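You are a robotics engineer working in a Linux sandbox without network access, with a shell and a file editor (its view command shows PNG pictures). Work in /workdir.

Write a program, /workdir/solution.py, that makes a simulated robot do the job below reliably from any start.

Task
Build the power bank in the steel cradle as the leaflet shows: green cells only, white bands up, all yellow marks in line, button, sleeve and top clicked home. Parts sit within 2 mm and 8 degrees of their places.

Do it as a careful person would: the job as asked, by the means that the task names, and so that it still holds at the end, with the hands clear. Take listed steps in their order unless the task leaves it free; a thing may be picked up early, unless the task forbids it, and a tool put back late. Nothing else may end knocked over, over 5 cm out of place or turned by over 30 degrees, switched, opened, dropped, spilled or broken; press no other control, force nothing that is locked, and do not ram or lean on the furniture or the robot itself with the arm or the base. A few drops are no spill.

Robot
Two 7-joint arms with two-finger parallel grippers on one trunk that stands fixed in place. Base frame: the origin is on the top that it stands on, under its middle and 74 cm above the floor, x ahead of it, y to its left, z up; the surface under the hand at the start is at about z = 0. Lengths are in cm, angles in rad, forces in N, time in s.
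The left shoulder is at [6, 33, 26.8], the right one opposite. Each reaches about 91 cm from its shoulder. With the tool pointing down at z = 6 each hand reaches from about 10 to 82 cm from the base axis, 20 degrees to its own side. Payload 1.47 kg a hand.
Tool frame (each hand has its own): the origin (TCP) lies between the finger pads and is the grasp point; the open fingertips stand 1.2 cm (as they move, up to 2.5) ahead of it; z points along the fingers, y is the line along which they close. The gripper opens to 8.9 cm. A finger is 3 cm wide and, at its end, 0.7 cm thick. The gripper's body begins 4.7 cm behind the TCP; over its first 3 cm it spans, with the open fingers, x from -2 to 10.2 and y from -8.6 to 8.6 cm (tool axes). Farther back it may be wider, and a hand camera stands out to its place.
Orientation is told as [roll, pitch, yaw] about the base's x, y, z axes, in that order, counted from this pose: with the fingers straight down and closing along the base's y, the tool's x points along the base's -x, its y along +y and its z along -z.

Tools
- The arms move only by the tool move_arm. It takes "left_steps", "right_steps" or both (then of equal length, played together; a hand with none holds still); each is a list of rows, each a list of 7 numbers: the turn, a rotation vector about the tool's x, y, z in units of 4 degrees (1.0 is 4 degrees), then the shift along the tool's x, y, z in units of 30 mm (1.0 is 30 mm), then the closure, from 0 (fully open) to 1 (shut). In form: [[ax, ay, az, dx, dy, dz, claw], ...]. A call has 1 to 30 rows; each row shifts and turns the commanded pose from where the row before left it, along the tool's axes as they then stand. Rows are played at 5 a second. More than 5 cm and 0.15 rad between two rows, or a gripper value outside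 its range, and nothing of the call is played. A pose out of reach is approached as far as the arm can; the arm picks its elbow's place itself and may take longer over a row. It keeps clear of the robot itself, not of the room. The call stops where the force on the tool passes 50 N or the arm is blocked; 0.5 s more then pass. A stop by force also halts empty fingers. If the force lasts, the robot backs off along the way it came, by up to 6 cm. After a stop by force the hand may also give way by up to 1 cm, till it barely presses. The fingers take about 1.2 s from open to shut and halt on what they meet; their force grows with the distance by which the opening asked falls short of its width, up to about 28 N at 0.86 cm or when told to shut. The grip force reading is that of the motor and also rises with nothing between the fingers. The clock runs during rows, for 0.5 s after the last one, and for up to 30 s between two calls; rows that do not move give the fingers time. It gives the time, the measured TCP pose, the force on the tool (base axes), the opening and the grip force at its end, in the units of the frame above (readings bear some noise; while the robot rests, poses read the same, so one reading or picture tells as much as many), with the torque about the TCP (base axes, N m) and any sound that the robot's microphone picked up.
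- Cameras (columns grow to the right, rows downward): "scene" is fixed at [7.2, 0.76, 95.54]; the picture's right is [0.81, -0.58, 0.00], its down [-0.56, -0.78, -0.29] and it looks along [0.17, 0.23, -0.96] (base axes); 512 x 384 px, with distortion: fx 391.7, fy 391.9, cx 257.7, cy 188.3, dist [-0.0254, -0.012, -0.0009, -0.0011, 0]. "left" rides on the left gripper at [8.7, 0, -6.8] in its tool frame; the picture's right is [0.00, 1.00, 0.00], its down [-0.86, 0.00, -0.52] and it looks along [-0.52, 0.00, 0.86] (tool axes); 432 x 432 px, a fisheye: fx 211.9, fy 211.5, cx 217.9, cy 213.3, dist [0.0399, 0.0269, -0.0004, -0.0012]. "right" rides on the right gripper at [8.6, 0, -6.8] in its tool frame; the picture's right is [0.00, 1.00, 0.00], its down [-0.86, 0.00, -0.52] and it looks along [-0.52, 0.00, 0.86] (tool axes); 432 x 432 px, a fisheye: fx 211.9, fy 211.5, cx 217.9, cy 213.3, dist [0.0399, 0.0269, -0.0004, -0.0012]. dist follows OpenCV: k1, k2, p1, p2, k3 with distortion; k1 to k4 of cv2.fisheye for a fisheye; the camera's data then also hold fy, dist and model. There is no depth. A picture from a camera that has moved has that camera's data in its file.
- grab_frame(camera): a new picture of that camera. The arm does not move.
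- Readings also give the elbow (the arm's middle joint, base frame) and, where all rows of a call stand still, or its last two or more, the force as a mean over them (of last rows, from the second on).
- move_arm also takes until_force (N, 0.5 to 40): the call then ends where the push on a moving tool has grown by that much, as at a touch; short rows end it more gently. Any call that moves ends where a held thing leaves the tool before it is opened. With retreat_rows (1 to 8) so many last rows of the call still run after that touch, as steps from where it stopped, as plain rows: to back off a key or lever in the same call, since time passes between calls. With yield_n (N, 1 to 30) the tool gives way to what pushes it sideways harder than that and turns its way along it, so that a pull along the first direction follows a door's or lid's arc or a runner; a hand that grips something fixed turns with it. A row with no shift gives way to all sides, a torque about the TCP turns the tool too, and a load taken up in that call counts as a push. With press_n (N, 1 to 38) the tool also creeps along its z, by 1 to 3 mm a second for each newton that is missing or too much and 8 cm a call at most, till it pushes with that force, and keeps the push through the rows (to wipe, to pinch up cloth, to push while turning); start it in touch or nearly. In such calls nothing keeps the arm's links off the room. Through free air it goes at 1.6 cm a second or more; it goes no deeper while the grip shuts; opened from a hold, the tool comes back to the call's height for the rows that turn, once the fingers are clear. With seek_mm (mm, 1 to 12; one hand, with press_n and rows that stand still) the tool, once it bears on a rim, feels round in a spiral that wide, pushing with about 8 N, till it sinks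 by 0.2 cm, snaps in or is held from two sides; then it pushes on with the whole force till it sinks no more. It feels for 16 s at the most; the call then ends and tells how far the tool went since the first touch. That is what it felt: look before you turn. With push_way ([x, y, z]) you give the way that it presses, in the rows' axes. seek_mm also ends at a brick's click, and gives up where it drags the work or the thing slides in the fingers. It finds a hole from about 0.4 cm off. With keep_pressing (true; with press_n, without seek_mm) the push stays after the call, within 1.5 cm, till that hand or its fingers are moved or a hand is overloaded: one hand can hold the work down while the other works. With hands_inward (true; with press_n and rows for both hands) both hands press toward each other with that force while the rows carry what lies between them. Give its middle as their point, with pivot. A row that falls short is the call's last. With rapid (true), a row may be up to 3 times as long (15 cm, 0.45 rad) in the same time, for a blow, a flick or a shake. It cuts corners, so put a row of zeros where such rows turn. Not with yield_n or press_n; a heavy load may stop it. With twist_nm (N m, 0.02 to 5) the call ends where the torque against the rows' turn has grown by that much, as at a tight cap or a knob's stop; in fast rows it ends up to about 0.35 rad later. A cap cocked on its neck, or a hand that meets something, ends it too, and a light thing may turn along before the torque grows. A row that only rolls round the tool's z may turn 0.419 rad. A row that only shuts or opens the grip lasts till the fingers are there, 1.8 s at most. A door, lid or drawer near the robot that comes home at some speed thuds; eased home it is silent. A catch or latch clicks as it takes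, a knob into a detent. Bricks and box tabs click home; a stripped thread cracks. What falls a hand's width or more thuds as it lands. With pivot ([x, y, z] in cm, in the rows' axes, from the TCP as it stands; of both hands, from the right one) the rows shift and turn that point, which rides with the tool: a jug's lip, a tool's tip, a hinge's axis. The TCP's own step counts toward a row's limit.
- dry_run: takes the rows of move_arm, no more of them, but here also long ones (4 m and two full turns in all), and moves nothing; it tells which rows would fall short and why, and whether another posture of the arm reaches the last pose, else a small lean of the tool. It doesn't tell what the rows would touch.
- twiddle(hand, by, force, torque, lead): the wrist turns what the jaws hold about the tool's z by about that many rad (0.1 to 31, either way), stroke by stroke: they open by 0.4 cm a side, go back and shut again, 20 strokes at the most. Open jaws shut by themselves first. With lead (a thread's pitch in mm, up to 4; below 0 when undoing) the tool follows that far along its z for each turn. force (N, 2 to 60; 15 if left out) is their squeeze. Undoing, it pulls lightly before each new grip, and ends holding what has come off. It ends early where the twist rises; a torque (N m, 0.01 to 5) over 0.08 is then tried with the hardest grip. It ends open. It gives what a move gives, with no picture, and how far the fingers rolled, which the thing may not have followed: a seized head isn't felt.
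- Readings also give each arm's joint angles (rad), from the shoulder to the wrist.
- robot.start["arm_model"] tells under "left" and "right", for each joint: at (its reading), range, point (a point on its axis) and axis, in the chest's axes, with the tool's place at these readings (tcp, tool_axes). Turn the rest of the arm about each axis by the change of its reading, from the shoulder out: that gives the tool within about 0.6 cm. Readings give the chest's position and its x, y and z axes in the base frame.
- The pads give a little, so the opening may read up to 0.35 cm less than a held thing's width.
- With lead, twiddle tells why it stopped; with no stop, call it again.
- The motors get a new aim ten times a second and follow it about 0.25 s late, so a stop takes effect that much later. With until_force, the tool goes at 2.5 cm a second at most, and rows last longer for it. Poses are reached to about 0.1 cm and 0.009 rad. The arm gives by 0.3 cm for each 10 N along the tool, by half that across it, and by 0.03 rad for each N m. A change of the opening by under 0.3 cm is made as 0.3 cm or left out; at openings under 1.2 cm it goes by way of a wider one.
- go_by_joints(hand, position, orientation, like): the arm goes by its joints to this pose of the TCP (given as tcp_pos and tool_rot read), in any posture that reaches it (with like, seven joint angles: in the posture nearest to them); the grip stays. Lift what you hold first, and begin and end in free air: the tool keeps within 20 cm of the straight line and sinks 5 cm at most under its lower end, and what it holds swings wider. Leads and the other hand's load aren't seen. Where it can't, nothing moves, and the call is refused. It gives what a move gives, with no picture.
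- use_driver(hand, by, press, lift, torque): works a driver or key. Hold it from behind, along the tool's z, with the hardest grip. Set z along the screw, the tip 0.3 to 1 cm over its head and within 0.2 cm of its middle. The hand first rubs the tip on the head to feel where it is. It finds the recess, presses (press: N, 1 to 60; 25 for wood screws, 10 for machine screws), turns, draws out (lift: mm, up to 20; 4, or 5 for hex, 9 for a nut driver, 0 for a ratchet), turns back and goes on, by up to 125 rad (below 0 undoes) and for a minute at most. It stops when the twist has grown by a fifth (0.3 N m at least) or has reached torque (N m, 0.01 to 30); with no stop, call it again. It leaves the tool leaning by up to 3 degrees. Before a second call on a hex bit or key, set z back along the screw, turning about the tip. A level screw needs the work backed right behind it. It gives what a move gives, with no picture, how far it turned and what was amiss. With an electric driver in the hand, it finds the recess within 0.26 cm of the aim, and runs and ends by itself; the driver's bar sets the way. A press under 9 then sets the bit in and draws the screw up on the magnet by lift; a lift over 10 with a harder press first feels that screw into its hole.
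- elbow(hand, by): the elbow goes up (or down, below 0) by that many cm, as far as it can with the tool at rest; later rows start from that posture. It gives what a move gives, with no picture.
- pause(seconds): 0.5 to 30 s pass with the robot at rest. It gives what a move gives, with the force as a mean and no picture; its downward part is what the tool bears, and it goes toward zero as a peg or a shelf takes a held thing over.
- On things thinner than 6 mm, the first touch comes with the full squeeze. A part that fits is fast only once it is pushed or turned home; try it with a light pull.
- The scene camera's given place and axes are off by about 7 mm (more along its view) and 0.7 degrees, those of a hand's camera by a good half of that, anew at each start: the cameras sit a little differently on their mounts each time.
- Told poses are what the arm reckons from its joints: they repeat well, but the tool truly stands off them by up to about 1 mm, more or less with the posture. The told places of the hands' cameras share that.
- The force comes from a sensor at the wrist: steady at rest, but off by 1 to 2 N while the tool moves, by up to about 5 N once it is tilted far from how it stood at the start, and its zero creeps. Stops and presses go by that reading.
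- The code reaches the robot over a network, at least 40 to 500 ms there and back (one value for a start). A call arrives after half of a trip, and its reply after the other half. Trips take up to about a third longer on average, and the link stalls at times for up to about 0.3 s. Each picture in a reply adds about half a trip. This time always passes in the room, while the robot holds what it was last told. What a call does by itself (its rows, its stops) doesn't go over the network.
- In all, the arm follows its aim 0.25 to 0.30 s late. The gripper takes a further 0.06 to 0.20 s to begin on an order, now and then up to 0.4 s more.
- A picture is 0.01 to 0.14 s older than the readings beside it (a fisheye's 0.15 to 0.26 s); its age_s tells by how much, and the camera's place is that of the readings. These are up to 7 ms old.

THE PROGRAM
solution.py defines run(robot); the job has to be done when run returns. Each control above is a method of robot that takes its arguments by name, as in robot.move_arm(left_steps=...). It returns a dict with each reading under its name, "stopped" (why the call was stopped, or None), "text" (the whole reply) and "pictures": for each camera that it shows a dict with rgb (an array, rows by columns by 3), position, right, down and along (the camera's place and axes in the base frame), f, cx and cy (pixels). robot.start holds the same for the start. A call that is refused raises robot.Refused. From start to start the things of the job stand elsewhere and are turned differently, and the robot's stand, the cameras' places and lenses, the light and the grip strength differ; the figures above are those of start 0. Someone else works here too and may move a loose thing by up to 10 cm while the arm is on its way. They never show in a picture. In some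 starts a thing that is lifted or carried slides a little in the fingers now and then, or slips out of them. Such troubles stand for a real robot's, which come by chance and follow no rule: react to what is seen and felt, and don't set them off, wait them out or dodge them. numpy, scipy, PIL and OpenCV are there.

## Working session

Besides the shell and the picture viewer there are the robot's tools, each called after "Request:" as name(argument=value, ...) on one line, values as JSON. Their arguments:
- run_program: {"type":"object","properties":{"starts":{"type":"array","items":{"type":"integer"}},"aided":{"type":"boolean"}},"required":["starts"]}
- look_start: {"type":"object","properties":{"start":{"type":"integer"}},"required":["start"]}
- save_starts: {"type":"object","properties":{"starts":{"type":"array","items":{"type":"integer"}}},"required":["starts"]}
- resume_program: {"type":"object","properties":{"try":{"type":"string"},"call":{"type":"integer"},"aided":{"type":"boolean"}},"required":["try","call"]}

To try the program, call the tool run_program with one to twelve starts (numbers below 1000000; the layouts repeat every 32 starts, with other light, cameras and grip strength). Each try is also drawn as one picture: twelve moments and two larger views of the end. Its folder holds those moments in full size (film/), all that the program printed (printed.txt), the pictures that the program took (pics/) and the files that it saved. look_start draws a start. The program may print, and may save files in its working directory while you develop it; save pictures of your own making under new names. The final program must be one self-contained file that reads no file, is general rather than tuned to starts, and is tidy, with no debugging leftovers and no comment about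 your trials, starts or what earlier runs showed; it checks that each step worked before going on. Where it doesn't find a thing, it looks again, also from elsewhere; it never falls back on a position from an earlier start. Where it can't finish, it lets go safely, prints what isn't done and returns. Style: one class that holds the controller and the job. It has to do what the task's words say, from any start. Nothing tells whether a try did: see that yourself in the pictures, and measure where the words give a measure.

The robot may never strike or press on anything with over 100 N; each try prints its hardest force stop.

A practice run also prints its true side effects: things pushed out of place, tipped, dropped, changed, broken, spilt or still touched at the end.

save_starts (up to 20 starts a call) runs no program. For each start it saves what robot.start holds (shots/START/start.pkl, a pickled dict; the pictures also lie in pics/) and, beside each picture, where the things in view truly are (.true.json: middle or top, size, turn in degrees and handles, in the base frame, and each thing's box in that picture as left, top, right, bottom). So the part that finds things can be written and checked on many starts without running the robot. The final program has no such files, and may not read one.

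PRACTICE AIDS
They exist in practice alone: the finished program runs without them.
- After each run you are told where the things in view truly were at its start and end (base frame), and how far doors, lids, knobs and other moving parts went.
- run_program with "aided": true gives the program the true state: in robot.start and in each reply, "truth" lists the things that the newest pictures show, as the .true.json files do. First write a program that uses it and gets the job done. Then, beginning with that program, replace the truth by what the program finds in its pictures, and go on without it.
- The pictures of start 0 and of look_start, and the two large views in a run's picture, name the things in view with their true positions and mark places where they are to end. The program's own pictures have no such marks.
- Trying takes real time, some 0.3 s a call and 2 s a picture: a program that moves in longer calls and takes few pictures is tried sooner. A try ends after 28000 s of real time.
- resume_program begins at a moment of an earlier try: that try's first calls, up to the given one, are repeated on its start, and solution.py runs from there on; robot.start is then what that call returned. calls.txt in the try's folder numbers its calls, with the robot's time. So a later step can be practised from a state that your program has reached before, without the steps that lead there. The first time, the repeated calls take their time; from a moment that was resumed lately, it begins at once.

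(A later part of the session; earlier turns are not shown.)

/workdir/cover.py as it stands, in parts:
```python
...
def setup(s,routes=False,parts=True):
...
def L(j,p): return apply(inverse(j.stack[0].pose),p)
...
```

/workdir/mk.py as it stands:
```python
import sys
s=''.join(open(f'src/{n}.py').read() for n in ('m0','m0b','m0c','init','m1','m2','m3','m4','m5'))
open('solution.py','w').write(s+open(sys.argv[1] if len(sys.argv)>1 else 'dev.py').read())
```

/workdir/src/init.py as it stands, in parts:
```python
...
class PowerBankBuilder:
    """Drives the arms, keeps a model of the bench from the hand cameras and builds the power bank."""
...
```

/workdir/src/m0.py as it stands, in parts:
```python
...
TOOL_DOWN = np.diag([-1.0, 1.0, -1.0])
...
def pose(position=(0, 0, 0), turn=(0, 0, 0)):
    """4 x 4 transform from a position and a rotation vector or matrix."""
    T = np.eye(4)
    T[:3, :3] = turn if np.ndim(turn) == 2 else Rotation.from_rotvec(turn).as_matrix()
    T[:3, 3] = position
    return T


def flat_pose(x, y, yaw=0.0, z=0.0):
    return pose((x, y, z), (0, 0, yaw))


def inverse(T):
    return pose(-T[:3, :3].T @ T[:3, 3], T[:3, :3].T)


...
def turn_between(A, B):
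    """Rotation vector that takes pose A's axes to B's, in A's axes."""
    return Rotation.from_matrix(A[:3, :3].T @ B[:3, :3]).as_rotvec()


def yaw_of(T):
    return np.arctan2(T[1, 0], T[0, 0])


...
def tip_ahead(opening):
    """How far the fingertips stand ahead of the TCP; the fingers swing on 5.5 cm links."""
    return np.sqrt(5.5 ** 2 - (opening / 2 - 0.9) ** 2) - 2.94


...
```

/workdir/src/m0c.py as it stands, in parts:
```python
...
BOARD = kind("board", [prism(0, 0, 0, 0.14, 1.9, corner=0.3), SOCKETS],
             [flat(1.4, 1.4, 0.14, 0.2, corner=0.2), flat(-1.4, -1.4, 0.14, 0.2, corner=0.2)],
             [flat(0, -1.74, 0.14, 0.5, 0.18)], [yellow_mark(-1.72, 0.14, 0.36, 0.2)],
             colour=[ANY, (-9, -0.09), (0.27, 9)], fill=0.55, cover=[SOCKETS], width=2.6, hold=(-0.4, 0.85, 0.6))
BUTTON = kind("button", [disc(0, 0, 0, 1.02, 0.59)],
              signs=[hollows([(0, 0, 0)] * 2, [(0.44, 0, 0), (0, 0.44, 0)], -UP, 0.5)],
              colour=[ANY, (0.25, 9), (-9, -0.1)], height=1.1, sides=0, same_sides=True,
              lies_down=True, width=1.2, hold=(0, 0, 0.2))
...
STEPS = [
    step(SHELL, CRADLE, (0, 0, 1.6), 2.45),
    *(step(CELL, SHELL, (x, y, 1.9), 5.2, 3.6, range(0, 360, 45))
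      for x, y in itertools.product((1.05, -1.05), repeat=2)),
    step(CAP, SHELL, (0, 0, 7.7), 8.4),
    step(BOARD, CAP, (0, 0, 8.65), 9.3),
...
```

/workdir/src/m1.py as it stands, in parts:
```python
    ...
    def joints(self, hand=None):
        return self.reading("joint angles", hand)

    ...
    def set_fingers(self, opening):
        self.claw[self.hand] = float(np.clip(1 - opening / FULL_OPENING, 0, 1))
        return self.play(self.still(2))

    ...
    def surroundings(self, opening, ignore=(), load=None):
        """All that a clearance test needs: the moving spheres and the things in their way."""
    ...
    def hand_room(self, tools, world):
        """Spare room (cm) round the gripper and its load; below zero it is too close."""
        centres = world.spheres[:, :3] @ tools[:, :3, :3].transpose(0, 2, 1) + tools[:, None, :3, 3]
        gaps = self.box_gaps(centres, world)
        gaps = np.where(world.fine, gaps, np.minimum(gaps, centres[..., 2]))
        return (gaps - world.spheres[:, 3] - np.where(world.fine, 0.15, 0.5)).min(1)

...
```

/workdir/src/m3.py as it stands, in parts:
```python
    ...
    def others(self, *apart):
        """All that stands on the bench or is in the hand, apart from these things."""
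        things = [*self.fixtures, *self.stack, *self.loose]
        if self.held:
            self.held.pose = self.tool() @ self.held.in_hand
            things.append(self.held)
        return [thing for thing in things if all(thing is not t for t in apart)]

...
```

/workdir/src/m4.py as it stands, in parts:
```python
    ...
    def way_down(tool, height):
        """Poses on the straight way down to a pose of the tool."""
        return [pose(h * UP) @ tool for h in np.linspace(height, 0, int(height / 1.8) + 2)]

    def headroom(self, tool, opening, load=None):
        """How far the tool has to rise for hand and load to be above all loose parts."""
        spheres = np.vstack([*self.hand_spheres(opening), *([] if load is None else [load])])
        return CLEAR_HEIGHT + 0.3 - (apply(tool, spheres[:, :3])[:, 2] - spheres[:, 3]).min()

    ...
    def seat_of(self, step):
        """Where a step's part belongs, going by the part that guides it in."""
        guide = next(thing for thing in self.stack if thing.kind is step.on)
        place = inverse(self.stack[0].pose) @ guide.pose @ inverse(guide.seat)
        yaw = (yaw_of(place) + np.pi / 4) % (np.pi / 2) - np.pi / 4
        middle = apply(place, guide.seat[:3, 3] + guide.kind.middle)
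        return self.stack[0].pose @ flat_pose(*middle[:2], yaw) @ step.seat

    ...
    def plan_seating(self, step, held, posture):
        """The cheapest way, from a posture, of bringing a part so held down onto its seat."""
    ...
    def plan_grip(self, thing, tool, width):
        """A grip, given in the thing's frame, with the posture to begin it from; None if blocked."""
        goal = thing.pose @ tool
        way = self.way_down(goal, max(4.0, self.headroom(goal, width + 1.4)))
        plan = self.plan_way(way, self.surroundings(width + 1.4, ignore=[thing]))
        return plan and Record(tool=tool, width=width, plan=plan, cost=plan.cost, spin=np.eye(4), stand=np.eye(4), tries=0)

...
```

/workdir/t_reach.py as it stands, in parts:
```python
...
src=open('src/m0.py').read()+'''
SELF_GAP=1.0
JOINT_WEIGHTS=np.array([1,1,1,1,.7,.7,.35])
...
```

```bash
cd /workdir; sed -i 's/^SELF_GAP=1.0/SELF_GAP=1.0;FOREARM_ROLL=3.05/' t_reach.py; for r in 007_start10; do python3 t_self.py runs/$r/data.pkl 2>&1 | cut -c1-200 | head -70; done; tail -60 runs/007_start10/solution.py
```

```text
edge [ 1.64 -1.78 -0.85  3.16 -0.85  1.77  2.23] [(1.9, 0, 7), (2.8, 0, 6), (3.0, 1, 6)]
edge [ 0.99 -0.6  -0.22  2.94 -2.95 -0.72  1.72] [(2.0, 0, 7), (2.1, 0, 6), (2.3, 1, 6)]
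edge [-0.67 -0.3  -0.41  2.9  -2.89 -0.58 -1.96] [(3.0, 0, 7), (4.4, 0, 6), (4.6, 1, 6)]
edge [-0.43  0.17  0.33  2.7  -2.82 -0.73 -2.85] [(2.6, 0, 7), (7.5, 2, 6), (7.6, 0, 6)]
edge [-0.89 -0.52  0.36  2.82 -2.9  -0.83  1.45] [(2.1, 0, 7), (2.5, 1, 7), (2.7, 2, 7)]
edge [-0.16 -0.53  0.41  2.91 -2.84 -0.74  2.25] [(1.3, 1, 6), (1.3, 2, 6), (2.7, 2, 7)]
edge [ 0.58 -0.3   0.48  2.89 -2.88 -0.53 -1.62] [(2.0, 0, 7), (2.5, 2, 6), (2.6, 1, 6)]
edge [ 0.92 -0.12 -0.23  2.73 -2.83 -0.97  0.39] [(1.3, 2, 8), (1.6, 0, 7), (1.6, 1, 8)]
edge [ 1.3   0.47 -2.01  2.68 -2.73 -0.98 -0.63] [(-0.6, 0, 8), (1.1, 1, 8), (7.4, 0, 7)]
edge [ 2.25 -0.04 -2.13  2.67 -2.92 -0.93 -2.88] [(2.8, 0, 7), (7.7, 1, 7), (7.8, 0, 6)]
edge [ 2.75  0.69 -2.09  2.58 -2.72 -1.18 -1.06] [(2.0, 0, 8), (2.2, 1, 8), (7.7, 0, 7)]
edge [ 2.62 -1.14 -0.47  2.97 -0.55  1.78 -0.2 ] [(2.1, 0, 7), (4.2, 1, 7), (6.1, 0, 6)]
edge [ 1.23 -1.65 -0.04  3.15 -0.04  1.64 -0.85] [(1.5, 0, 7), (2.0, 1, 7), (2.9, 0, 6)]
edge [ 0.58 -0.97 -0.59  2.95 -0.38  1.61  0.29] [(2.4, 0, 7), (7.0, 1, 7), (7.3, 2, 5)]
edge [-0.16 -1.34 -1.    3.12 -0.48  1.34 -1.6 ] [(2.9, 0, 7), (4.6, 0, 6), (4.7, 2, 5)]
edge [ 1.16 -1.6  -0.61  3.11 -0.61  1.63 -1.2 ] [(2.4, 0, 7), (4.4, 1, 7), (4.5, 0, 6)]
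edge [ 1.79 -0.94 -1.01  3.02  2.2  -1.01 -0.02] [(3.0, 0, 7), (3.6, 0, 5), (3.8, 1, 5)]
edge [ 2.3  -0.7  -0.87  2.93  2.42 -0.84 -0.69] [(2.2, 0, 7), (5.2, 0, 6), (5.5, 1, 6)]
edge [ 1.33 -0.92 -0.87  3.01  2.34 -1.    2.19] [(2.5, 0, 7), (2.7, 0, 8), (3.5, 0, 6)]
edge [ 1.09 -0.96 -0.92  3.06  2.27 -1.01 -2.48] [(2.4, 0, 7), (2.9, 0, 5), (3.1, 0, 6)]
edge [ 1.64 -0.18 -0.82  2.68  2.93 -0.86  0.04] [(0.3, 0, 8), (2.5, 1, 8), (6.4, 0, 7)]
edge [ 1.68 -0.51 -0.52  2.88  2.78 -0.75 -0.98] [(2.6, 0, 7), (4.3, 0, 6), (4.5, 1, 6)]
edge [ 2.12 -1.03 -0.72  2.91  2.49 -1.21  2.61] [(2.1, 0, 7), (2.5, 1, 7), (3.8, 0, 6)]
edge [ 1.46 -1.27 -1.13  2.88  2.32 -1.27  1.99] [(1.9, 0, 8), (3.4, 0, 7), (3.8, 1, 8)]
edge [ 1.28 -0.58 -0.11  3.07 -0.27  1.13  2.92] [(1.5, 0, 8), (2.8, 0, 7), (5.3, 1, 8)]
edge [ 1.01 -1.66  0.41  3.16  0.41  1.64  1.67] [(1.7, 0, 7), (1.8, 1, 7), (2.3, 2, 7)]
edge [ 1.02 -1.32  0.33  3.09  0.24  1.61 -0.33] [(3.3, 0, 7), (3.4, 1, 7), (3.7, 2, 7)]
edge [-0.31 -1.89 -0.81  3.12 -0.38  1.65  2.13] [(2.1, 0, 7), (2.3, 1, 7), (3.8, 0, 6)]
edge [ 1.71 -0.84 -0.77  2.99  2.46 -0.96 -1.57] [(3.1, 0, 6), (3.1, 0, 7), (3.3, 1, 6)]
edge [ 1.89 -0.45 -0.43  3.03  2.41 -0.99 -0.41] [(1.9, 0, 7), (2.5, 0, 6), (2.7, 1, 6)]
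edge [ 1.79 -0.95 -1.41  2.7   2.56 -1.13 -1.77] [(3.6, 0, 7), (8.3, 0, 6), (8.4, 1, 7)]
edge [ 2.24 -0.45 -0.8   2.81  2.64 -0.72  1.08] [(1.0, 0, 8), (5.7, 1, 8), (7.4, 0, 6)]
edge [ 0.89 -0.44 -0.54  2.94  2.76 -0.63  2.85] [(2.3, 0, 7), (3.6, 0, 6), (3.8, 1, 6)]
edge [ 2.06 -1.04 -0.83  2.91  2.39 -1.21 -0.17] [(2.0, 0, 7), (4.1, 1, 7), (5.0, 0, 6)]
edge [ 1.41 -1.21 -0.85  2.99  2.33 -1.31 -0.59] [(2.5, 0, 7), (3.6, 1, 7), (3.8, 0, 6)]
edge [ 2.21 -1.29 -1.1   3.01 -0.86  1.5  -2.21] [(0.8, 0, 8), (4.4, 1, 8), (6.3, 2, 5)]
edge [ 1.03 -0.89 -0.97  3.04  2.23 -0.95 -1.74] [(3.2, 0, 5), (3.4, 1, 5), (3.9, 0, 6)]
fail [ 2.16 -0.4  -0.48  3.04  2.3  -0.91  2.7 ] [(3.3, 0, 6), (3.5, 0, 5), (3.5, 0, 7)] from [ 2.21 -0.96 -0.84  2.72  2.44 -1.26  2.53] (5.3, 0, 7)
fail [ 1.93 -1.03 -0.66  2.94  2.54 -1.2  -1.83] [(2.6, 0, 6), (2.8, 1, 6), (3.3, 0, 7)] from [ 1.86 -0.98 -1.03  2.81  2.56 -1.16 -1.81] (3.9, 0, 7)
fail [ 2.12 -0.99 -0.6   2.96  2.35 -1.27 -1.01] [(4.1, 0, 6), (4.1, 0, 7), (4.3, 1, 6)] from [ 1.92 -1.33 -1.02  1.94 -0.69  1.84 -1.18] (8.7, 0, 3)
[(0.6, 0, 8), (1.1, 0, 8), (1.3, 0, 8), (1.4, 0, 8), (1.5, 2, 6), (1.7, 2, 6), (2.0, 0, 7), (2.0, 0, 7), (2.1, 0, 7), (2.3, 0, 6), (2.3, 0, 6), (2.4, 0, 8), (2.5, 0, 7), (2.6, 0, 7), (2.6, 0, 8), (2.7
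BAD [-0.36  0.16  0.37  2.59 -2.8  -0.83 -2.74] [-0.59 -0.08  0.42  2.61 -2.82 -0.78 -1.24] [-0.37 -0.08  0.22  2.61 -2.84 -0.78 -1.22] (6.0, 0, 7) [20.28 23.96  8.14] [25.02 29.46 10.14] -0.97
BAD [ 2.21 -0.96 -0.84  2.72  2.44 -1.26  2.53] [ 2.16 -0.4  -0.48  3.04  2.3  -0.91  2.7 ] None (3.3, 0, 6) [18.76 21.3  17.08] [20.23 24.48 10.41] -0.88
BAD [ 1.86 -0.98 -1.03  2.81  2.56 -1.16 -1.81] [ 1.93 -1.03 -0.66  2.94  2.54 -1.2  -1.83] None (2.6, 0, 6) [15.79 26.94 12.82] [15.46 26.5  14.13] -1.0
BAD [ 2.15 -1.73 -0.71  2.41 -1.02  2.26 -0.74] [ 2.42 -1.85 -0.58  1.86 -1.05  2.36 -0.77] [ 1.92 -1.33 -1.02  1.94 -0.69  1.84 -1.18] (8.0, 0, 3) [32.95 24.66 25.95] [42.32 24.56 31.21] -0.91
176 [(1.4, 0, 7), (2.0, 0, 8), (2.1, 0, 8), (2.1, 0, 8), (2.2, 0, 7), (2.2, 0, 8), (2.3, 0, 8), (2.4, 0, 8), (2.4, 0, 8), (2.4, 0, 8), (2.5, 0, 7), (2.5, 0, 7), (2.5, 0, 8), (2.5, 0, 8), (2.6, 0, 5), 
    def travel(self, goal, world):
        """Takes the arm to a posture by a free route, in short legs that keep to that route."""
        path = self.route(self.joints(), goal, world)
        if path is None:
            raise Setback("there is no free route for the arm")
        for a, b in zip(path, path[1:]):
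            legs = int(np.abs((b - a) * JOINT_WEIGHTS).max() / 0.6) + 1
            for posture in np.linspace(a, b, legs + 1)[1:]:
                T = self.tools_at(posture)[0]
                angles = Rotation.from_matrix(T[:3, :3] @ TOOL_DOWN).as_euler("xyz")
                try:
                    reply = self.call("go_by_joints", hand=self.hand, position=T[:3, 3].tolist(),
                                      orientation=angles.tolist(), like=posture.tolist())
                except self.robot.Refused as refusal:
                    raise Setback(f"the robot refused a move ({refusal})") from None
                if reply["stopped"]:
                    raise Setback(f"a move was stopped ({reply['stopped']})")
                if np.abs(self.joints() - posture).max() > 0.3:
                    raise Setback("the arm took another posture than the one asked for")


def run(robot):
    import pickle
    global SELF_GAP
    np.set_printoptions(precision=2,suppress=True,linewidth=200)
    j=Job(robot); j.cradle=flat_pose(56.3,31.4,np.radians(-135))
    j.things=[Record(pose=flat_pose(55,38),size=(44,44,7))]
    rng=np.random.default_rng(2); data=[]
    SELF_GAP=2.5
    legs=[]; oc=j.call
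    def call(c,**k):
        q=j.joints()
        try: r=oc(c,**k)
        except robot.Refused as e:
            legs.append((q,np.array(k['like']),None,j.opening())); raise
        if c=='go_by_joints': legs.append((q,np.array(k['like']),j.joints(),j.opening()))
        return r
    j.call=call
    for n in range(900):
        if len(data)>=120: break
        op=rng.choice([3.,6.2]); w=j.surroundings(op)
        a=rng.uniform(-1.6,0.6); r=rng.uniform(10,20); lean=rng.choice([0,0,0,.26,-.26,.5,-.5])
        G=flat_pose(6+r*np.cos(a),33+r*np.sin(a),rng.uniform(-3.14,3.14),rng.uniform(7,18))@pose(turn=TOOL_DOWN)@pose(turn=(0,lean,0))
        p=j.posture_along([G],w,j.joints())
        if p is None: continue
        try:
            j.set_fingers(op)
            j.travel(p.posture,w)
        except Setback as e:
            print('SETBACK',e,p.room); data.append(('fail',op,p.posture,j.joints())); continue
        data.append(('ok',op,p.posture,j.joints()))
        print('at',G[:3,3],round(p.room,1),'dq',np.abs(j.joints()-p.posture).max().round(3),j.state['t'])
        H=G.copy(); H[:2,3]-=5*np.array([np.cos(a),np.sin(a)]); H[2,3]-=3
        d=robot.dry_run(left_steps=j.rows(H,0.5))['text']
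        r=j.line(H,0.5); print('  ',d[-150:],'|',np.linalg.norm(j.tool()[:3,3]-H[:3,3]).round(2),r['stopped'])
        data.append(('edge' if 'body' in d or 'itself' in d else 'other',op,d,j.joints()))
        j.line(G,0.5)
    pickle.dump(data,open('data.pkl','wb'))
    pickle.dump(legs,open('legs.pkl','wb'))
    print('\n'*1500)
```

```bash
cd /workdir; cat > tmp_a.py <<'E'
from cover import *
def why(s,name,k=0):
    j=setup(s)
    for st in STEPS:
        c=[t for t in j.loose if t.kind is st.kind]
        t=c[0]
        if st.kind.name==name:
            if k==0: break
            k-=1
        j.loose=[x for x in j.loose if x is not t]; j.stack.append(Record(kind=st.kind,pose=j.seat_of(st),seat=st.seat,sightings=[]))
    kind=t.kind; x,y,tips=kind.hold; print('##',s,name,L(j,t.pose[:3,3]),np.degrees(yaw_of(inverse(j.stack[0].pose)@t.pose)))
    yaws = range(0, 360, 30) if kind.round else (90, 270) if kind is BOARD else range(0, 360, 90)
    for yaw in yaws:
        tool=flat_pose(x, y, np.radians(yaw), tips + tip_ahead(kind.width)) @ pose(turn=TOOL_DOWN) @ pose((1.0*(kind is BUTTON), 0, 0))
        goal=t.pose@tool; way=np.array(j.way_down(goal,max(4,j.headroom(goal,kind.width+1.4))))
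        w=j.surroundings(kind.width+1.4,ignore=[t]); hr=j.hand_room(way,w).min(); who=''
        if hr<0:
            for o in j.others(t):
                w2=j.surroundings(kind.width+1.4,ignore=[x for x in j.others() if x is not o]); h=j.hand_room(way,w2).min()
                if h<0: who+=' %s %.2f'%(o.kind.name,h)
        g=j.plan_grip(t,tool,kind.width)
        se=j.plan_seating(st,Record(width=kind.width,in_hand=inverse(tool)@flat_pose(0,0,np.radians(yaw)*kind.round)),j.joints())
        print(yaw,'hand %.1f'%hr,who,'grip',g and '%.1f'%g.plan.room,'seat',se and '%.1f'%se.room)
why(0,'shell');why(0,'top');why(30,'board');why(30,'button');why(31,'top');why(6,'sleeve');why(24,'top');why(17,'board');why(20,'top')
E
python3 tmp_a.py
```

```text
## 0 shell [-18.   -9.4   0. ] -110.00000000000003
0 hand 2.7  grip None seat 3.3
90 hand -1.6  bench -1.63 grip None seat 1.0
180 hand 2.7  grip None seat 3.4
270 hand 4.4  grip None seat 3.4
## 0 top [3.4 9.3 0. ] -1.00000000000001
0 hand -0.8  cell -0.02 cap -0.44 sleeve -0.82 grip None seat 3.6
90 hand -1.8  cell -0.42 cell -0.43 cap -0.84 board -0.83 button -0.42 sleeve -1.77 grip None seat 2.4
180 hand -0.8  cell -0.02 cap -0.44 sleeve -0.82 grip None seat 3.8
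270 hand -2.7  leaflet -2.67 grip None seat 4.0
## 30 board [-21.1   3.8   0. ] 128.0
90 hand 1.5  grip 0.6 seat None
270 hand -3.1  bench -3.10 grip None seat 0.6
## 30 button [24.7 11.   0. ] 41.999999999999986
0 hand 1.2  grip 3.8 seat None
30 hand 1.4  grip 3.4 seat None
60 hand 2.3  grip 2.9 seat None
90 hand 2.6  grip 2.5 seat None
120 hand -1.7  bench -1.73 grip None seat None
150 hand -1.7  bench -1.75 grip None seat None
180 hand -0.6  bench -0.63 grip None seat None
210 hand 2.0  grip 3.2 seat None
240 hand -1.6  leaflet -1.56 grip None seat None
270 hand -2.6  leaflet -2.64 grip None seat None
300 hand 1.4  grip 4.0 seat None
330 hand 1.9  grip 3.9 seat None
## 31 top [-2.7 10.   0. ] -169.00000000000003
0 hand -0.3  cap -0.02 sleeve -0.29 grip None seat 4.0
90 hand -3.1  leaflet -3.10 grip None seat 4.0
180 hand -0.3  cap -0.02 sleeve -0.29 grip None seat 4.0
270 hand -2.6  cell -0.54 cell -0.37 cell -0.78 cell -0.59 cap -1.08 board -2.63 button -2.01 sleeve -2.00 grip None seat 4.0
## 6 sleeve [-22.8  -6.9   0. ] -13.000000000000018
0 hand -3.1  bench -3.10 grip None seat 4.0
90 hand -2.1  bench -2.10 grip None seat 4.0
180 hand 1.2  grip None seat 4.0
270 hand -2.1  bench -2.10 grip None seat 4.0
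## 24 top [-20.2 -11.    0. ] -149.00000000000003
0 hand 3.0  grip None seat 4.0
90 hand 0.2  grip None seat 2.1
180 hand -3.1  bench -3.06 grip None seat 3.8
270 hand 1.0  grip None seat 3.2
## 17 board [ 12.3 -13.    0. ] 88.0
90 hand 2.8  grip None seat 4.0
270 hand 2.8  grip None seat 4.0
## 20 top [  4.4 -10.9   0. ] 64.99999999999999
0 hand 3.0  grip None seat 2.8
90 hand 1.8  grip None seat 2.8
180 hand 2.9  grip None seat 2.8
270 hand 1.7  grip None seat 2.8
```

```bash
cd /workdir; cat > x6.py <<'E'


def run(robot):
    j=PowerBankBuilder(robot); out=open('dev.txt','w')
    j.set_fingers(2.6)
    P=np.array([4.8,40.7,0.0]); rad=P-j.arms['left'].foot; b0=np.arctan2(rad[1],rad[0])
    for off in (0,1.5,3):
      for lean in (0,20,40,60):
        for db in ((0,90,180) if lean==0 else (0,50,90,-50,-90)):
            # the hand comes from bearing db (0: from outside, pointing at the column), camera on the upper side
            T=flat_pose(*(P+off*rad/np.linalg.norm(rad))[:2],b0+np.radians(db),0.25+1.5*np.sin(np.radians(lean)))@pose(turn=TOOL_DOWN)@pose(turn=(0,np.radians(lean),0))@pose((0,0,-tip_ahead(2.6)))
            here=j.tool(); row=[*np.degrees(turn_between(here,T))/4,*(here[:3,:3].T@(T[:3,3]-here[:3,3])/3),j.claw['left']]
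            try: t=robot.dry_run(left_steps=[[float(v) for v in row]])['text']
            except robot.Refused as e: t='REF '+str(e)
            print(off,lean,db,np.round(T[:3,2],2),np.round(T[:3,0],2),t.replace('\n',' | '),file=out)
    out.close()
E
python3 mk.py x6.py
```

```text
(no output)
```

Request:
run_program(starts=[20])

```text
start 20: the program ran to its end; ended at 7 s after 55 calls; force stops 0; side effects: none; picture: runs/017_start20/film.png
truly, at the start (base frame, cm): black cell shell middle [10.1, 58.5, 1.8], turned 62.0 degrees; green cell middle [38.0, 40.2, 3.3], turned 26.0 degrees; green cell middle [39.8, 35.4, 3.3], turned 30.0 degrees; green cell middle [16.8, 31.3, 3.3], turned -7.0 degrees; green cell middle [39.5, 27.6, 3.3], turned -125.0 degrees; white contact cap middle [16.7, 48.9, 0.8], turned -108.0 degrees; blue charge board middle [26.0, 54.0, 0.8], turned -31.0 degrees; orange button middle [4.8, 40.7, 0.6], turned 145.0 degrees; teal sleeve middle [31.1, 32.1, 2.7], turned 60.0 degrees; black top cap middle [16.7, 37.6, 0.6], turned -25.0 degrees; bench meter middle [41.1, 1.5, 4.0], turned -90.0 degrees; wiring chart middle [57.0, -12.0, 14.0], turned -90.0 degrees; bench supply middle [41.1, -12.0, 4.0], turned -90.0 degrees; blue test plug middle [29.1, 1.6, 0.6], turned -90.0 degrees; yellow test plug middle [29.1, 6.4, 0.6], turned -90.0 degrees; blue test plug middle [29.1, -9.6, 0.6], turned -90.0 degrees
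truly, at the end (base frame, cm): black cell shell middle [10.1, 58.5, 1.8], turned 62.0 degrees; green cell middle [38.0, 40.2, 3.3], turned 26.0 degrees; green cell middle [39.8, 35.4, 3.3], turned 30.0 degrees; green cell middle [16.8, 31.3, 3.3], turned -7.0 degrees; green cell middle [39.5, 27.6, 3.3], turned -125.0 degrees; white contact cap middle [16.7, 48.9, 0.8], turned -108.0 degrees; blue charge board middle [26.0, 54.0, 0.8], turned -31.0 degrees; orange button middle [4.8, 40.7, 0.6], turned 145.0 degrees; teal sleeve middle [31.1, 32.1, 2.7], turned 60.0 degrees; black top cap middle [16.7, 37.6, 0.6], turned -25.0 degrees; bench meter middle [41.1, 1.5, 4.0], turned -90.0 degrees; wiring chart middle [57.0, -12.0, 14.0], turned -90.0 degrees; bench supply middle [41.1, -12.0, 4.0], turned -90.0 degrees; blue test plug middle [29.1, 1.6, 0.6], turned -90.0 degrees; yellow test plug middle [29.1, 6.4, 0.6], turned -90.0 degrees; blue test plug middle [29.1, -9.6, 0.6], turned -90.0 degrees
```

```bash
cd /workdir; cut -c1-420 runs/017_start20/dev.txt
```

```text
0 0 0 [ 0.  0. -1.] [ 0.16 -0.99  0.  ] left hand would fall short: row 1 (row 1: the arm would meet the robot's body; short by 14.6 cm and 0.698 rad; no clear posture reaches the last pose from here)
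0 0 90 [ 0.  0. -1.] [0.99 0.16 0.  ] left hand would fall short: row 1 (row 1: joint 2, 4 at its end (1 is at the shoulder); short by 10.0 cm and 0.803 rad; no clear posture reaches the last pose from here)
0 0 180 [ 0.  0. -1.] [-0.16  0.99  0.  ] left hand would fall short: row 1 (row 1: joint 2, 4 at its end (1 is at the shoulder); short by 10.0 cm and 0.367 rad; no clear posture reaches the last pose from here)
0 20 0 [ 0.05 -0.34 -0.94] [ 0.15 -0.93  0.34] left hand would fall short: row 1 (row 1: the arm would meet the robot's body; short by 10.7 cm and 0.524 rad; no clear posture reaches the last pose from here)
0 20 50 [ 0.29 -0.18 -0.94] [ 0.8  -0.48  0.34] left hand would fall short: row 1 (row 1: the arm would meet the robot's body; short by 12.4 cm and 0.873 rad; no clear posture reaches the last pose from here)
0 20 90 [ 0.34  0.05 -0.94] [0.93 0.15 0.34] left hand would fall short: row 1 (row 1: joint 2, 4 at its end (1 is at the shoulder); short by 15.4 cm and 1.257 rad; no clear posture reaches the last pose from here)
0 20 -50 [-0.22 -0.26 -0.94] [-0.62 -0.71  0.34] left hand would fall short: row 1 (row 1: joint 4, 7 at its end (1 is at the shoulder); short by 5.7 cm and 0.157 rad; no clear posture reaches the last pose from here)
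0 20 -90 [-0.34 -0.05 -0.94] [-0.93 -0.15  0.34] left hand would fall short: row 1 (row 1: the arm would meet the robot's body; short by 8.5 cm and 0.087 rad; no clear posture reaches the last pose from here)
0 40 0 [ 0.1  -0.64 -0.77] [ 0.12 -0.76  0.64] left hand would fall short: row 1 (row 1: the arm would meet the robot's body; short by 0.5 cm and 0.017 rad; no clear posture reaches the last pose from here; it does with the tool turned by [0.035, -0.192, 0.175] rad about the base axes)
0 40 50 [ 0.55 -0.33 -0.77] [ 0.66 -0.4   0.64] left hand would fall short: row 1 (row 1: the arm would meet the robot's body; short by 3.0 cm and 0.209 rad; no clear posture reaches the last pose from here)
0 40 90 [ 0.64  0.1  -0.77] [0.76 0.12 0.64] left hand would fall short: row 1 (row 1: joint 2, 4 at its end (1 is at the shoulder); short by 20.3 cm and 1.641 rad; no clear posture reaches the last pose from here)
0 40 -50 [-0.42 -0.48 -0.77] [-0.5  -0.58  0.64] left hand would fall short: row 1 (row 1: the arm would meet the robot's body; short by 1.8 cm and 0.052 rad; no clear posture reaches the last pose from here)
0 40 -90 [-0.64 -0.1  -0.77] [-0.76 -0.12  0.64] left hand would fall short: row 1 (row 1: the arm would meet the robot's body; short by 6.4 cm and 0.122 rad; no clear posture reaches the last pose from here)
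0 60 0 [ 0.13 -0.86 -0.5 ] [ 0.08 -0.49  0.87] every row is in reach
0 60 50 [ 0.74 -0.45 -0.5 ] [ 0.43 -0.26  0.87] left hand would fall short: row 1 (row 1: the arm would meet the robot's body; short by 1.8 cm and 0.122 rad; no clear posture reaches the last pose from here)
0 60 90 [ 0.86  0.13 -0.5 ] [0.49 0.08 0.87] left hand would fall short: row 1 (row 1: joint 2, 4 at its end (1 is at the shoulder); short by 23.8 cm and 1.902 rad; no clear posture reaches the last pose from here)
0 60 -50 [-0.57 -0.65 -0.5 ] [-0.33 -0.38  0.87] left hand would fall short: row 1 (row 1: the arm would meet the robot's body; short by 1.4 cm and 0.052 rad; no clear posture reaches the last pose from here; it does with the tool turned by [0.087, 0.105, -0.227] rad about the base axes)
0 60 -90 [-0.86 -0.13 -0.5 ] [-0.49 -0.08  0.87] left hand would fall short: row 1 (row 1: the arm would meet the robot's body; short by 4.8 cm and 0.14 rad; no clear posture reaches the last pose from here)
1.5 0 0 [ 0.  0. -1.] [ 0.16 -0.99  0.  ] left hand would fall short: row 1 (row 1: the arm would meet the robot's body; short by 13.5 cm and 0.646 rad; no clear posture reaches the last pose from here)
1.5 0 90 [ 0.  0. -1.] [0.99 0.16 0.  ] left hand would fall short: row 1 (row 1: joint 2, 4 at its end (1 is at the shoulder); short by 9.0 cm and 0.733 rad; no clear posture reaches the last pose from here)
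1.5 0 180 [ 0.  0. -1.] [-0.16  0.99  0.  ] left hand would fall short: row 1 (row 1: joint 2, 4 at its end (1 is at the shoulder); short by 9.1 cm and 0.349 rad; no clear posture reaches the last pose from here; it does with the tool turned by [-0.314, -0.419, 0.0] rad about the base axes)
1.5 20 0 [ 0.05 -0.34 -0.94] [ 0.15 -0.93  0.34] left hand would fall short: row 1 (row 1: the arm would meet the robot's body; short by 9.1 cm and 0.454 rad; no clear posture reaches the last pose from here; it does with the tool turned by [-0.314, -0.401, 0.122] rad about the base axes)
1.5 20 50 [ 0.29 -0.18 -0.94] [ 0.8  -0.48  0.34] left hand would fall short: row 1 (row 1: the arm would meet the robot's body; short by 8.9 cm and 0.646 rad; no clear posture reaches the last pose from here; it does with the tool turned by [-0.244, -0.07, -0.07] rad about the base axes)
1.5 20 90 [ 0.34  0.05 -0.94] [0.93 0.15 0.34] left hand would fall short: row 1 (row 1: joint 2, 4 at its end (1 is at the shoulder); short by 14.4 cm and 1.187 rad; no clear posture reaches the last pose from here)
1.5 20 -50 [-0.22 -0.26 -0.94] [-0.62 -0.71  0.34] left hand would fall short: row 1 (row 1: joint 4, 7 at its end (1 is at the shoulder); short by 4.1 cm and 0.105 rad; no clear posture reaches the last pose from here; it does with the tool turned by [-0.157, -0.192, 0.087] rad about the base axes)
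1.5 20 -90 [-0.34 -0.05 -0.94] [-0.93 -0.15  0.34] left hand would fall short: row 1 (row 1: the arm would meet the robot's body; short by 6.4 cm and 0.07 rad; no clear posture reaches the last pose from here)
1.5 40 0 [ 0.1  -0.64 -0.77] [ 0.12 -0.76  0.64] every row is in reach
1.5 40 50 [ 0.55 -0.33 -0.77] [ 0.66 -0.4   0.64] left hand would fall short: row 1 (row 1: joint 1, 7 at its end (1 is at the shoulder); short by 0.4 cm and 0.035 rad; another posture of the arm reaches the last pose)
1.5 40 90 [ 0.64  0.1  -0.77] [0.76 0.12 0.64] left hand would fall short: row 1 (row 1: joint 2, 4 at its end (1 is at the shoulder); short by 19.5 cm and 1.606 rad; no clear posture reaches the last pose from here)
1.5 40 -50 [-0.42 -0.48 -0.77] [-0.5  -0.58  0.64] every row is in reach
1.5 40 -90 [-0.64 -0.1  -0.77] [-0.76 -0.12  0.64] left hand would fall short: row 1 (row 1: the arm would meet the robot's body; short by 4.5 cm and 0.087 rad; no clear posture reaches the last pose from here)
1.5 60 0 [ 0.13 -0.86 -0.5 ] [ 0.08 -0.49  0.87] every row is in reach
1.5 60 50 [ 0.74 -0.45 -0.5 ] [ 0.43 -0.26  0.87] every row is in reach
1.5 60 90 [ 0.86  0.13 -0.5 ] [0.49 0.08 0.87] left hand would fall short: row 1 (row 1: joint 2, 4 at its end (1 is at the shoulder); short by 23.1 cm and 1.885 rad; no clear posture reaches the last pose from here)
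1.5 60 -50 [-0.57 -0.65 -0.5 ] [-0.33 -0.38  0.87] every row is in reach
1.5 60 -90 [-0.86 -0.13 -0.5 ] [-0.49 -0.08  0.87] left hand would fall short: row 1 (row 1: the arm would meet the robot's body; short by 3.7 cm and 0.105 rad; no clear posture reaches the last pose from here)
3 0 0 [ 0.  0. -1.] [ 0.16 -0.99  0.  ] left hand would fall short: row 1 (row 1: the arm would meet the robot's body; short by 12.4 cm and 0.611 rad; no clear posture reaches the last pose from here)
3 0 90 [ 0.  0. -1.] [0.99 0.16 0.  ] left hand would fall short: row 1 (row 1: joint 2, 4 at its end (1 is at the shoulder); short by 7.8 cm and 0.646 rad; no clear posture reaches the last pose from here; it does with the tool turned by [-0.524, -0.087, 0.0] rad about the base axes)
3 0 180 [ 0.  0. -1.] [-0.16  0.99  0.  ] left hand would fall short: row 1 (row 1: joint 2, 4 at its end (1 is at the shoulder); short by 7.9 cm and 0.314 rad; no clear posture reaches the last pose from here; it does with the tool turned by [-0.157, -0.209, 0.0] rad about the base axes)
3 20 0 [ 0.05 -0.34 -0.94] [ 0.15 -0.93  0.34] left hand would fall short: row 1 (row 1: the arm would meet the robot's body; short by 7.1 cm and 0.367 rad; no clear posture reaches the last pose from here; it does with the tool turned by [-0.157, -0.192, 0.07] rad about the base axes)
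3 20 50 [ 0.29 -0.18 -0.94] [ 0.8  -0.48  0.34] left hand would fall short: row 1 (row 1: the arm would meet the robot's body; short by 5.2 cm and 0.401 rad; another posture of the arm reaches the last pose)
3 20 90 [ 0.34  0.05 -0.94] [0.93 0.15 0.34] left hand would fall short: row 1 (row 1: joint 2, 4 at its end (1 is at the shoulder); short by 13.1 cm and 1.1 rad; no clear posture reaches the last pose from here; it does with the tool turned by [-0.489, -0.07, -0.175] rad about the base axes)
3 20 -50 [-0.22 -0.26 -0.94] [-0.62 -0.71  0.34] left hand would fall short: row 1 (row 1: joint 4, 7 at its end (1 is at the shoulder); short by 2.1 cm and 0.052 rad; another posture of the arm reaches the last pose)
3 20 -90 [-0.34 -0.05 -0.94] [-0.93 -0.15  0.34] left hand would fall short: row 1 (row 1: the arm would meet the robot's body; short by 4.0 cm and 0.052 rad; no clear posture reaches the last pose from here; it does with the tool turned by [-0.489, -0.07, 0.175] rad about the base axes)
3 40 0 [ 0.1  -0.64 -0.77] [ 0.12 -0.76  0.64] every row is in reach
3 40 50 [ 0.55 -0.33 -0.77] [ 0.66 -0.4   0.64] left hand would fall short: row 1 (row 1: joint 1, 7 at its end (1 is at the shoulder); short by 1.0 cm and 0.07 rad; another posture of the arm reaches the last pose)
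3 40 90 [ 0.64  0.1  -0.77] [0.76 0.12 0.64] left hand would fall short: row 1 (row 1: joint 2, 4 at its end (1 is at the shoulder); short by 18.8 cm and 1.571 rad; no clear posture reaches the last pose from here; it does with the tool turned by [-0.227, -0.401, -0.244] rad about the base axes)
3 40 -50 [-0.42 -0.48 -0.77] [-0.5  -0.58  0.64] every row is in reach
3 40 -90 [-0.64 -0.1  -0.77] [-0.76 -0.12  0.64] left hand would fall short: row 1 (row 1: the arm would meet the robot's body; short by 2.8 cm and 0.052 rad; no clear posture reaches the last pose from here; it does with the tool turned by [-0.192, -0.035, 0.175] rad about the base axes)
3 60 0 [ 0.13 -0.86 -0.5 ] [ 0.08 -0.49  0.87] every row is in reach
3 60 50 [ 0.74 -0.45 -0.5 ] [ 0.43 -0.26  0.87] every row is in reach
3 60 90 [ 0.86  0.13 -0.5 ] [0.49 0.08 0.87] left hand would fall short: row 1 (row 1: joint 2, 4 at its end (1 is at the shoulder); short by 22.5 cm and 1.868 rad; no clear posture reaches the last pose from here; it does with the tool turned by [-0.122, -0.017, -0.227] rad about the base axes)
3 60 -50 [-0.57 -0.65 -0.5 ] [-0.33 -0.38  0.87] every row is in reach
3 60 -90 [-0.86 -0.13 -0.5 ] [-0.49 -0.08  0.87] left hand would fall short: row 1 (row 1: the arm would meet the robot's body; short by 1.3 cm and 0.035 rad; no clear posture reaches the last pose from here; it does with the tool turned by [-0.122, -0.017, 0.227] rad about the base axes)
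```

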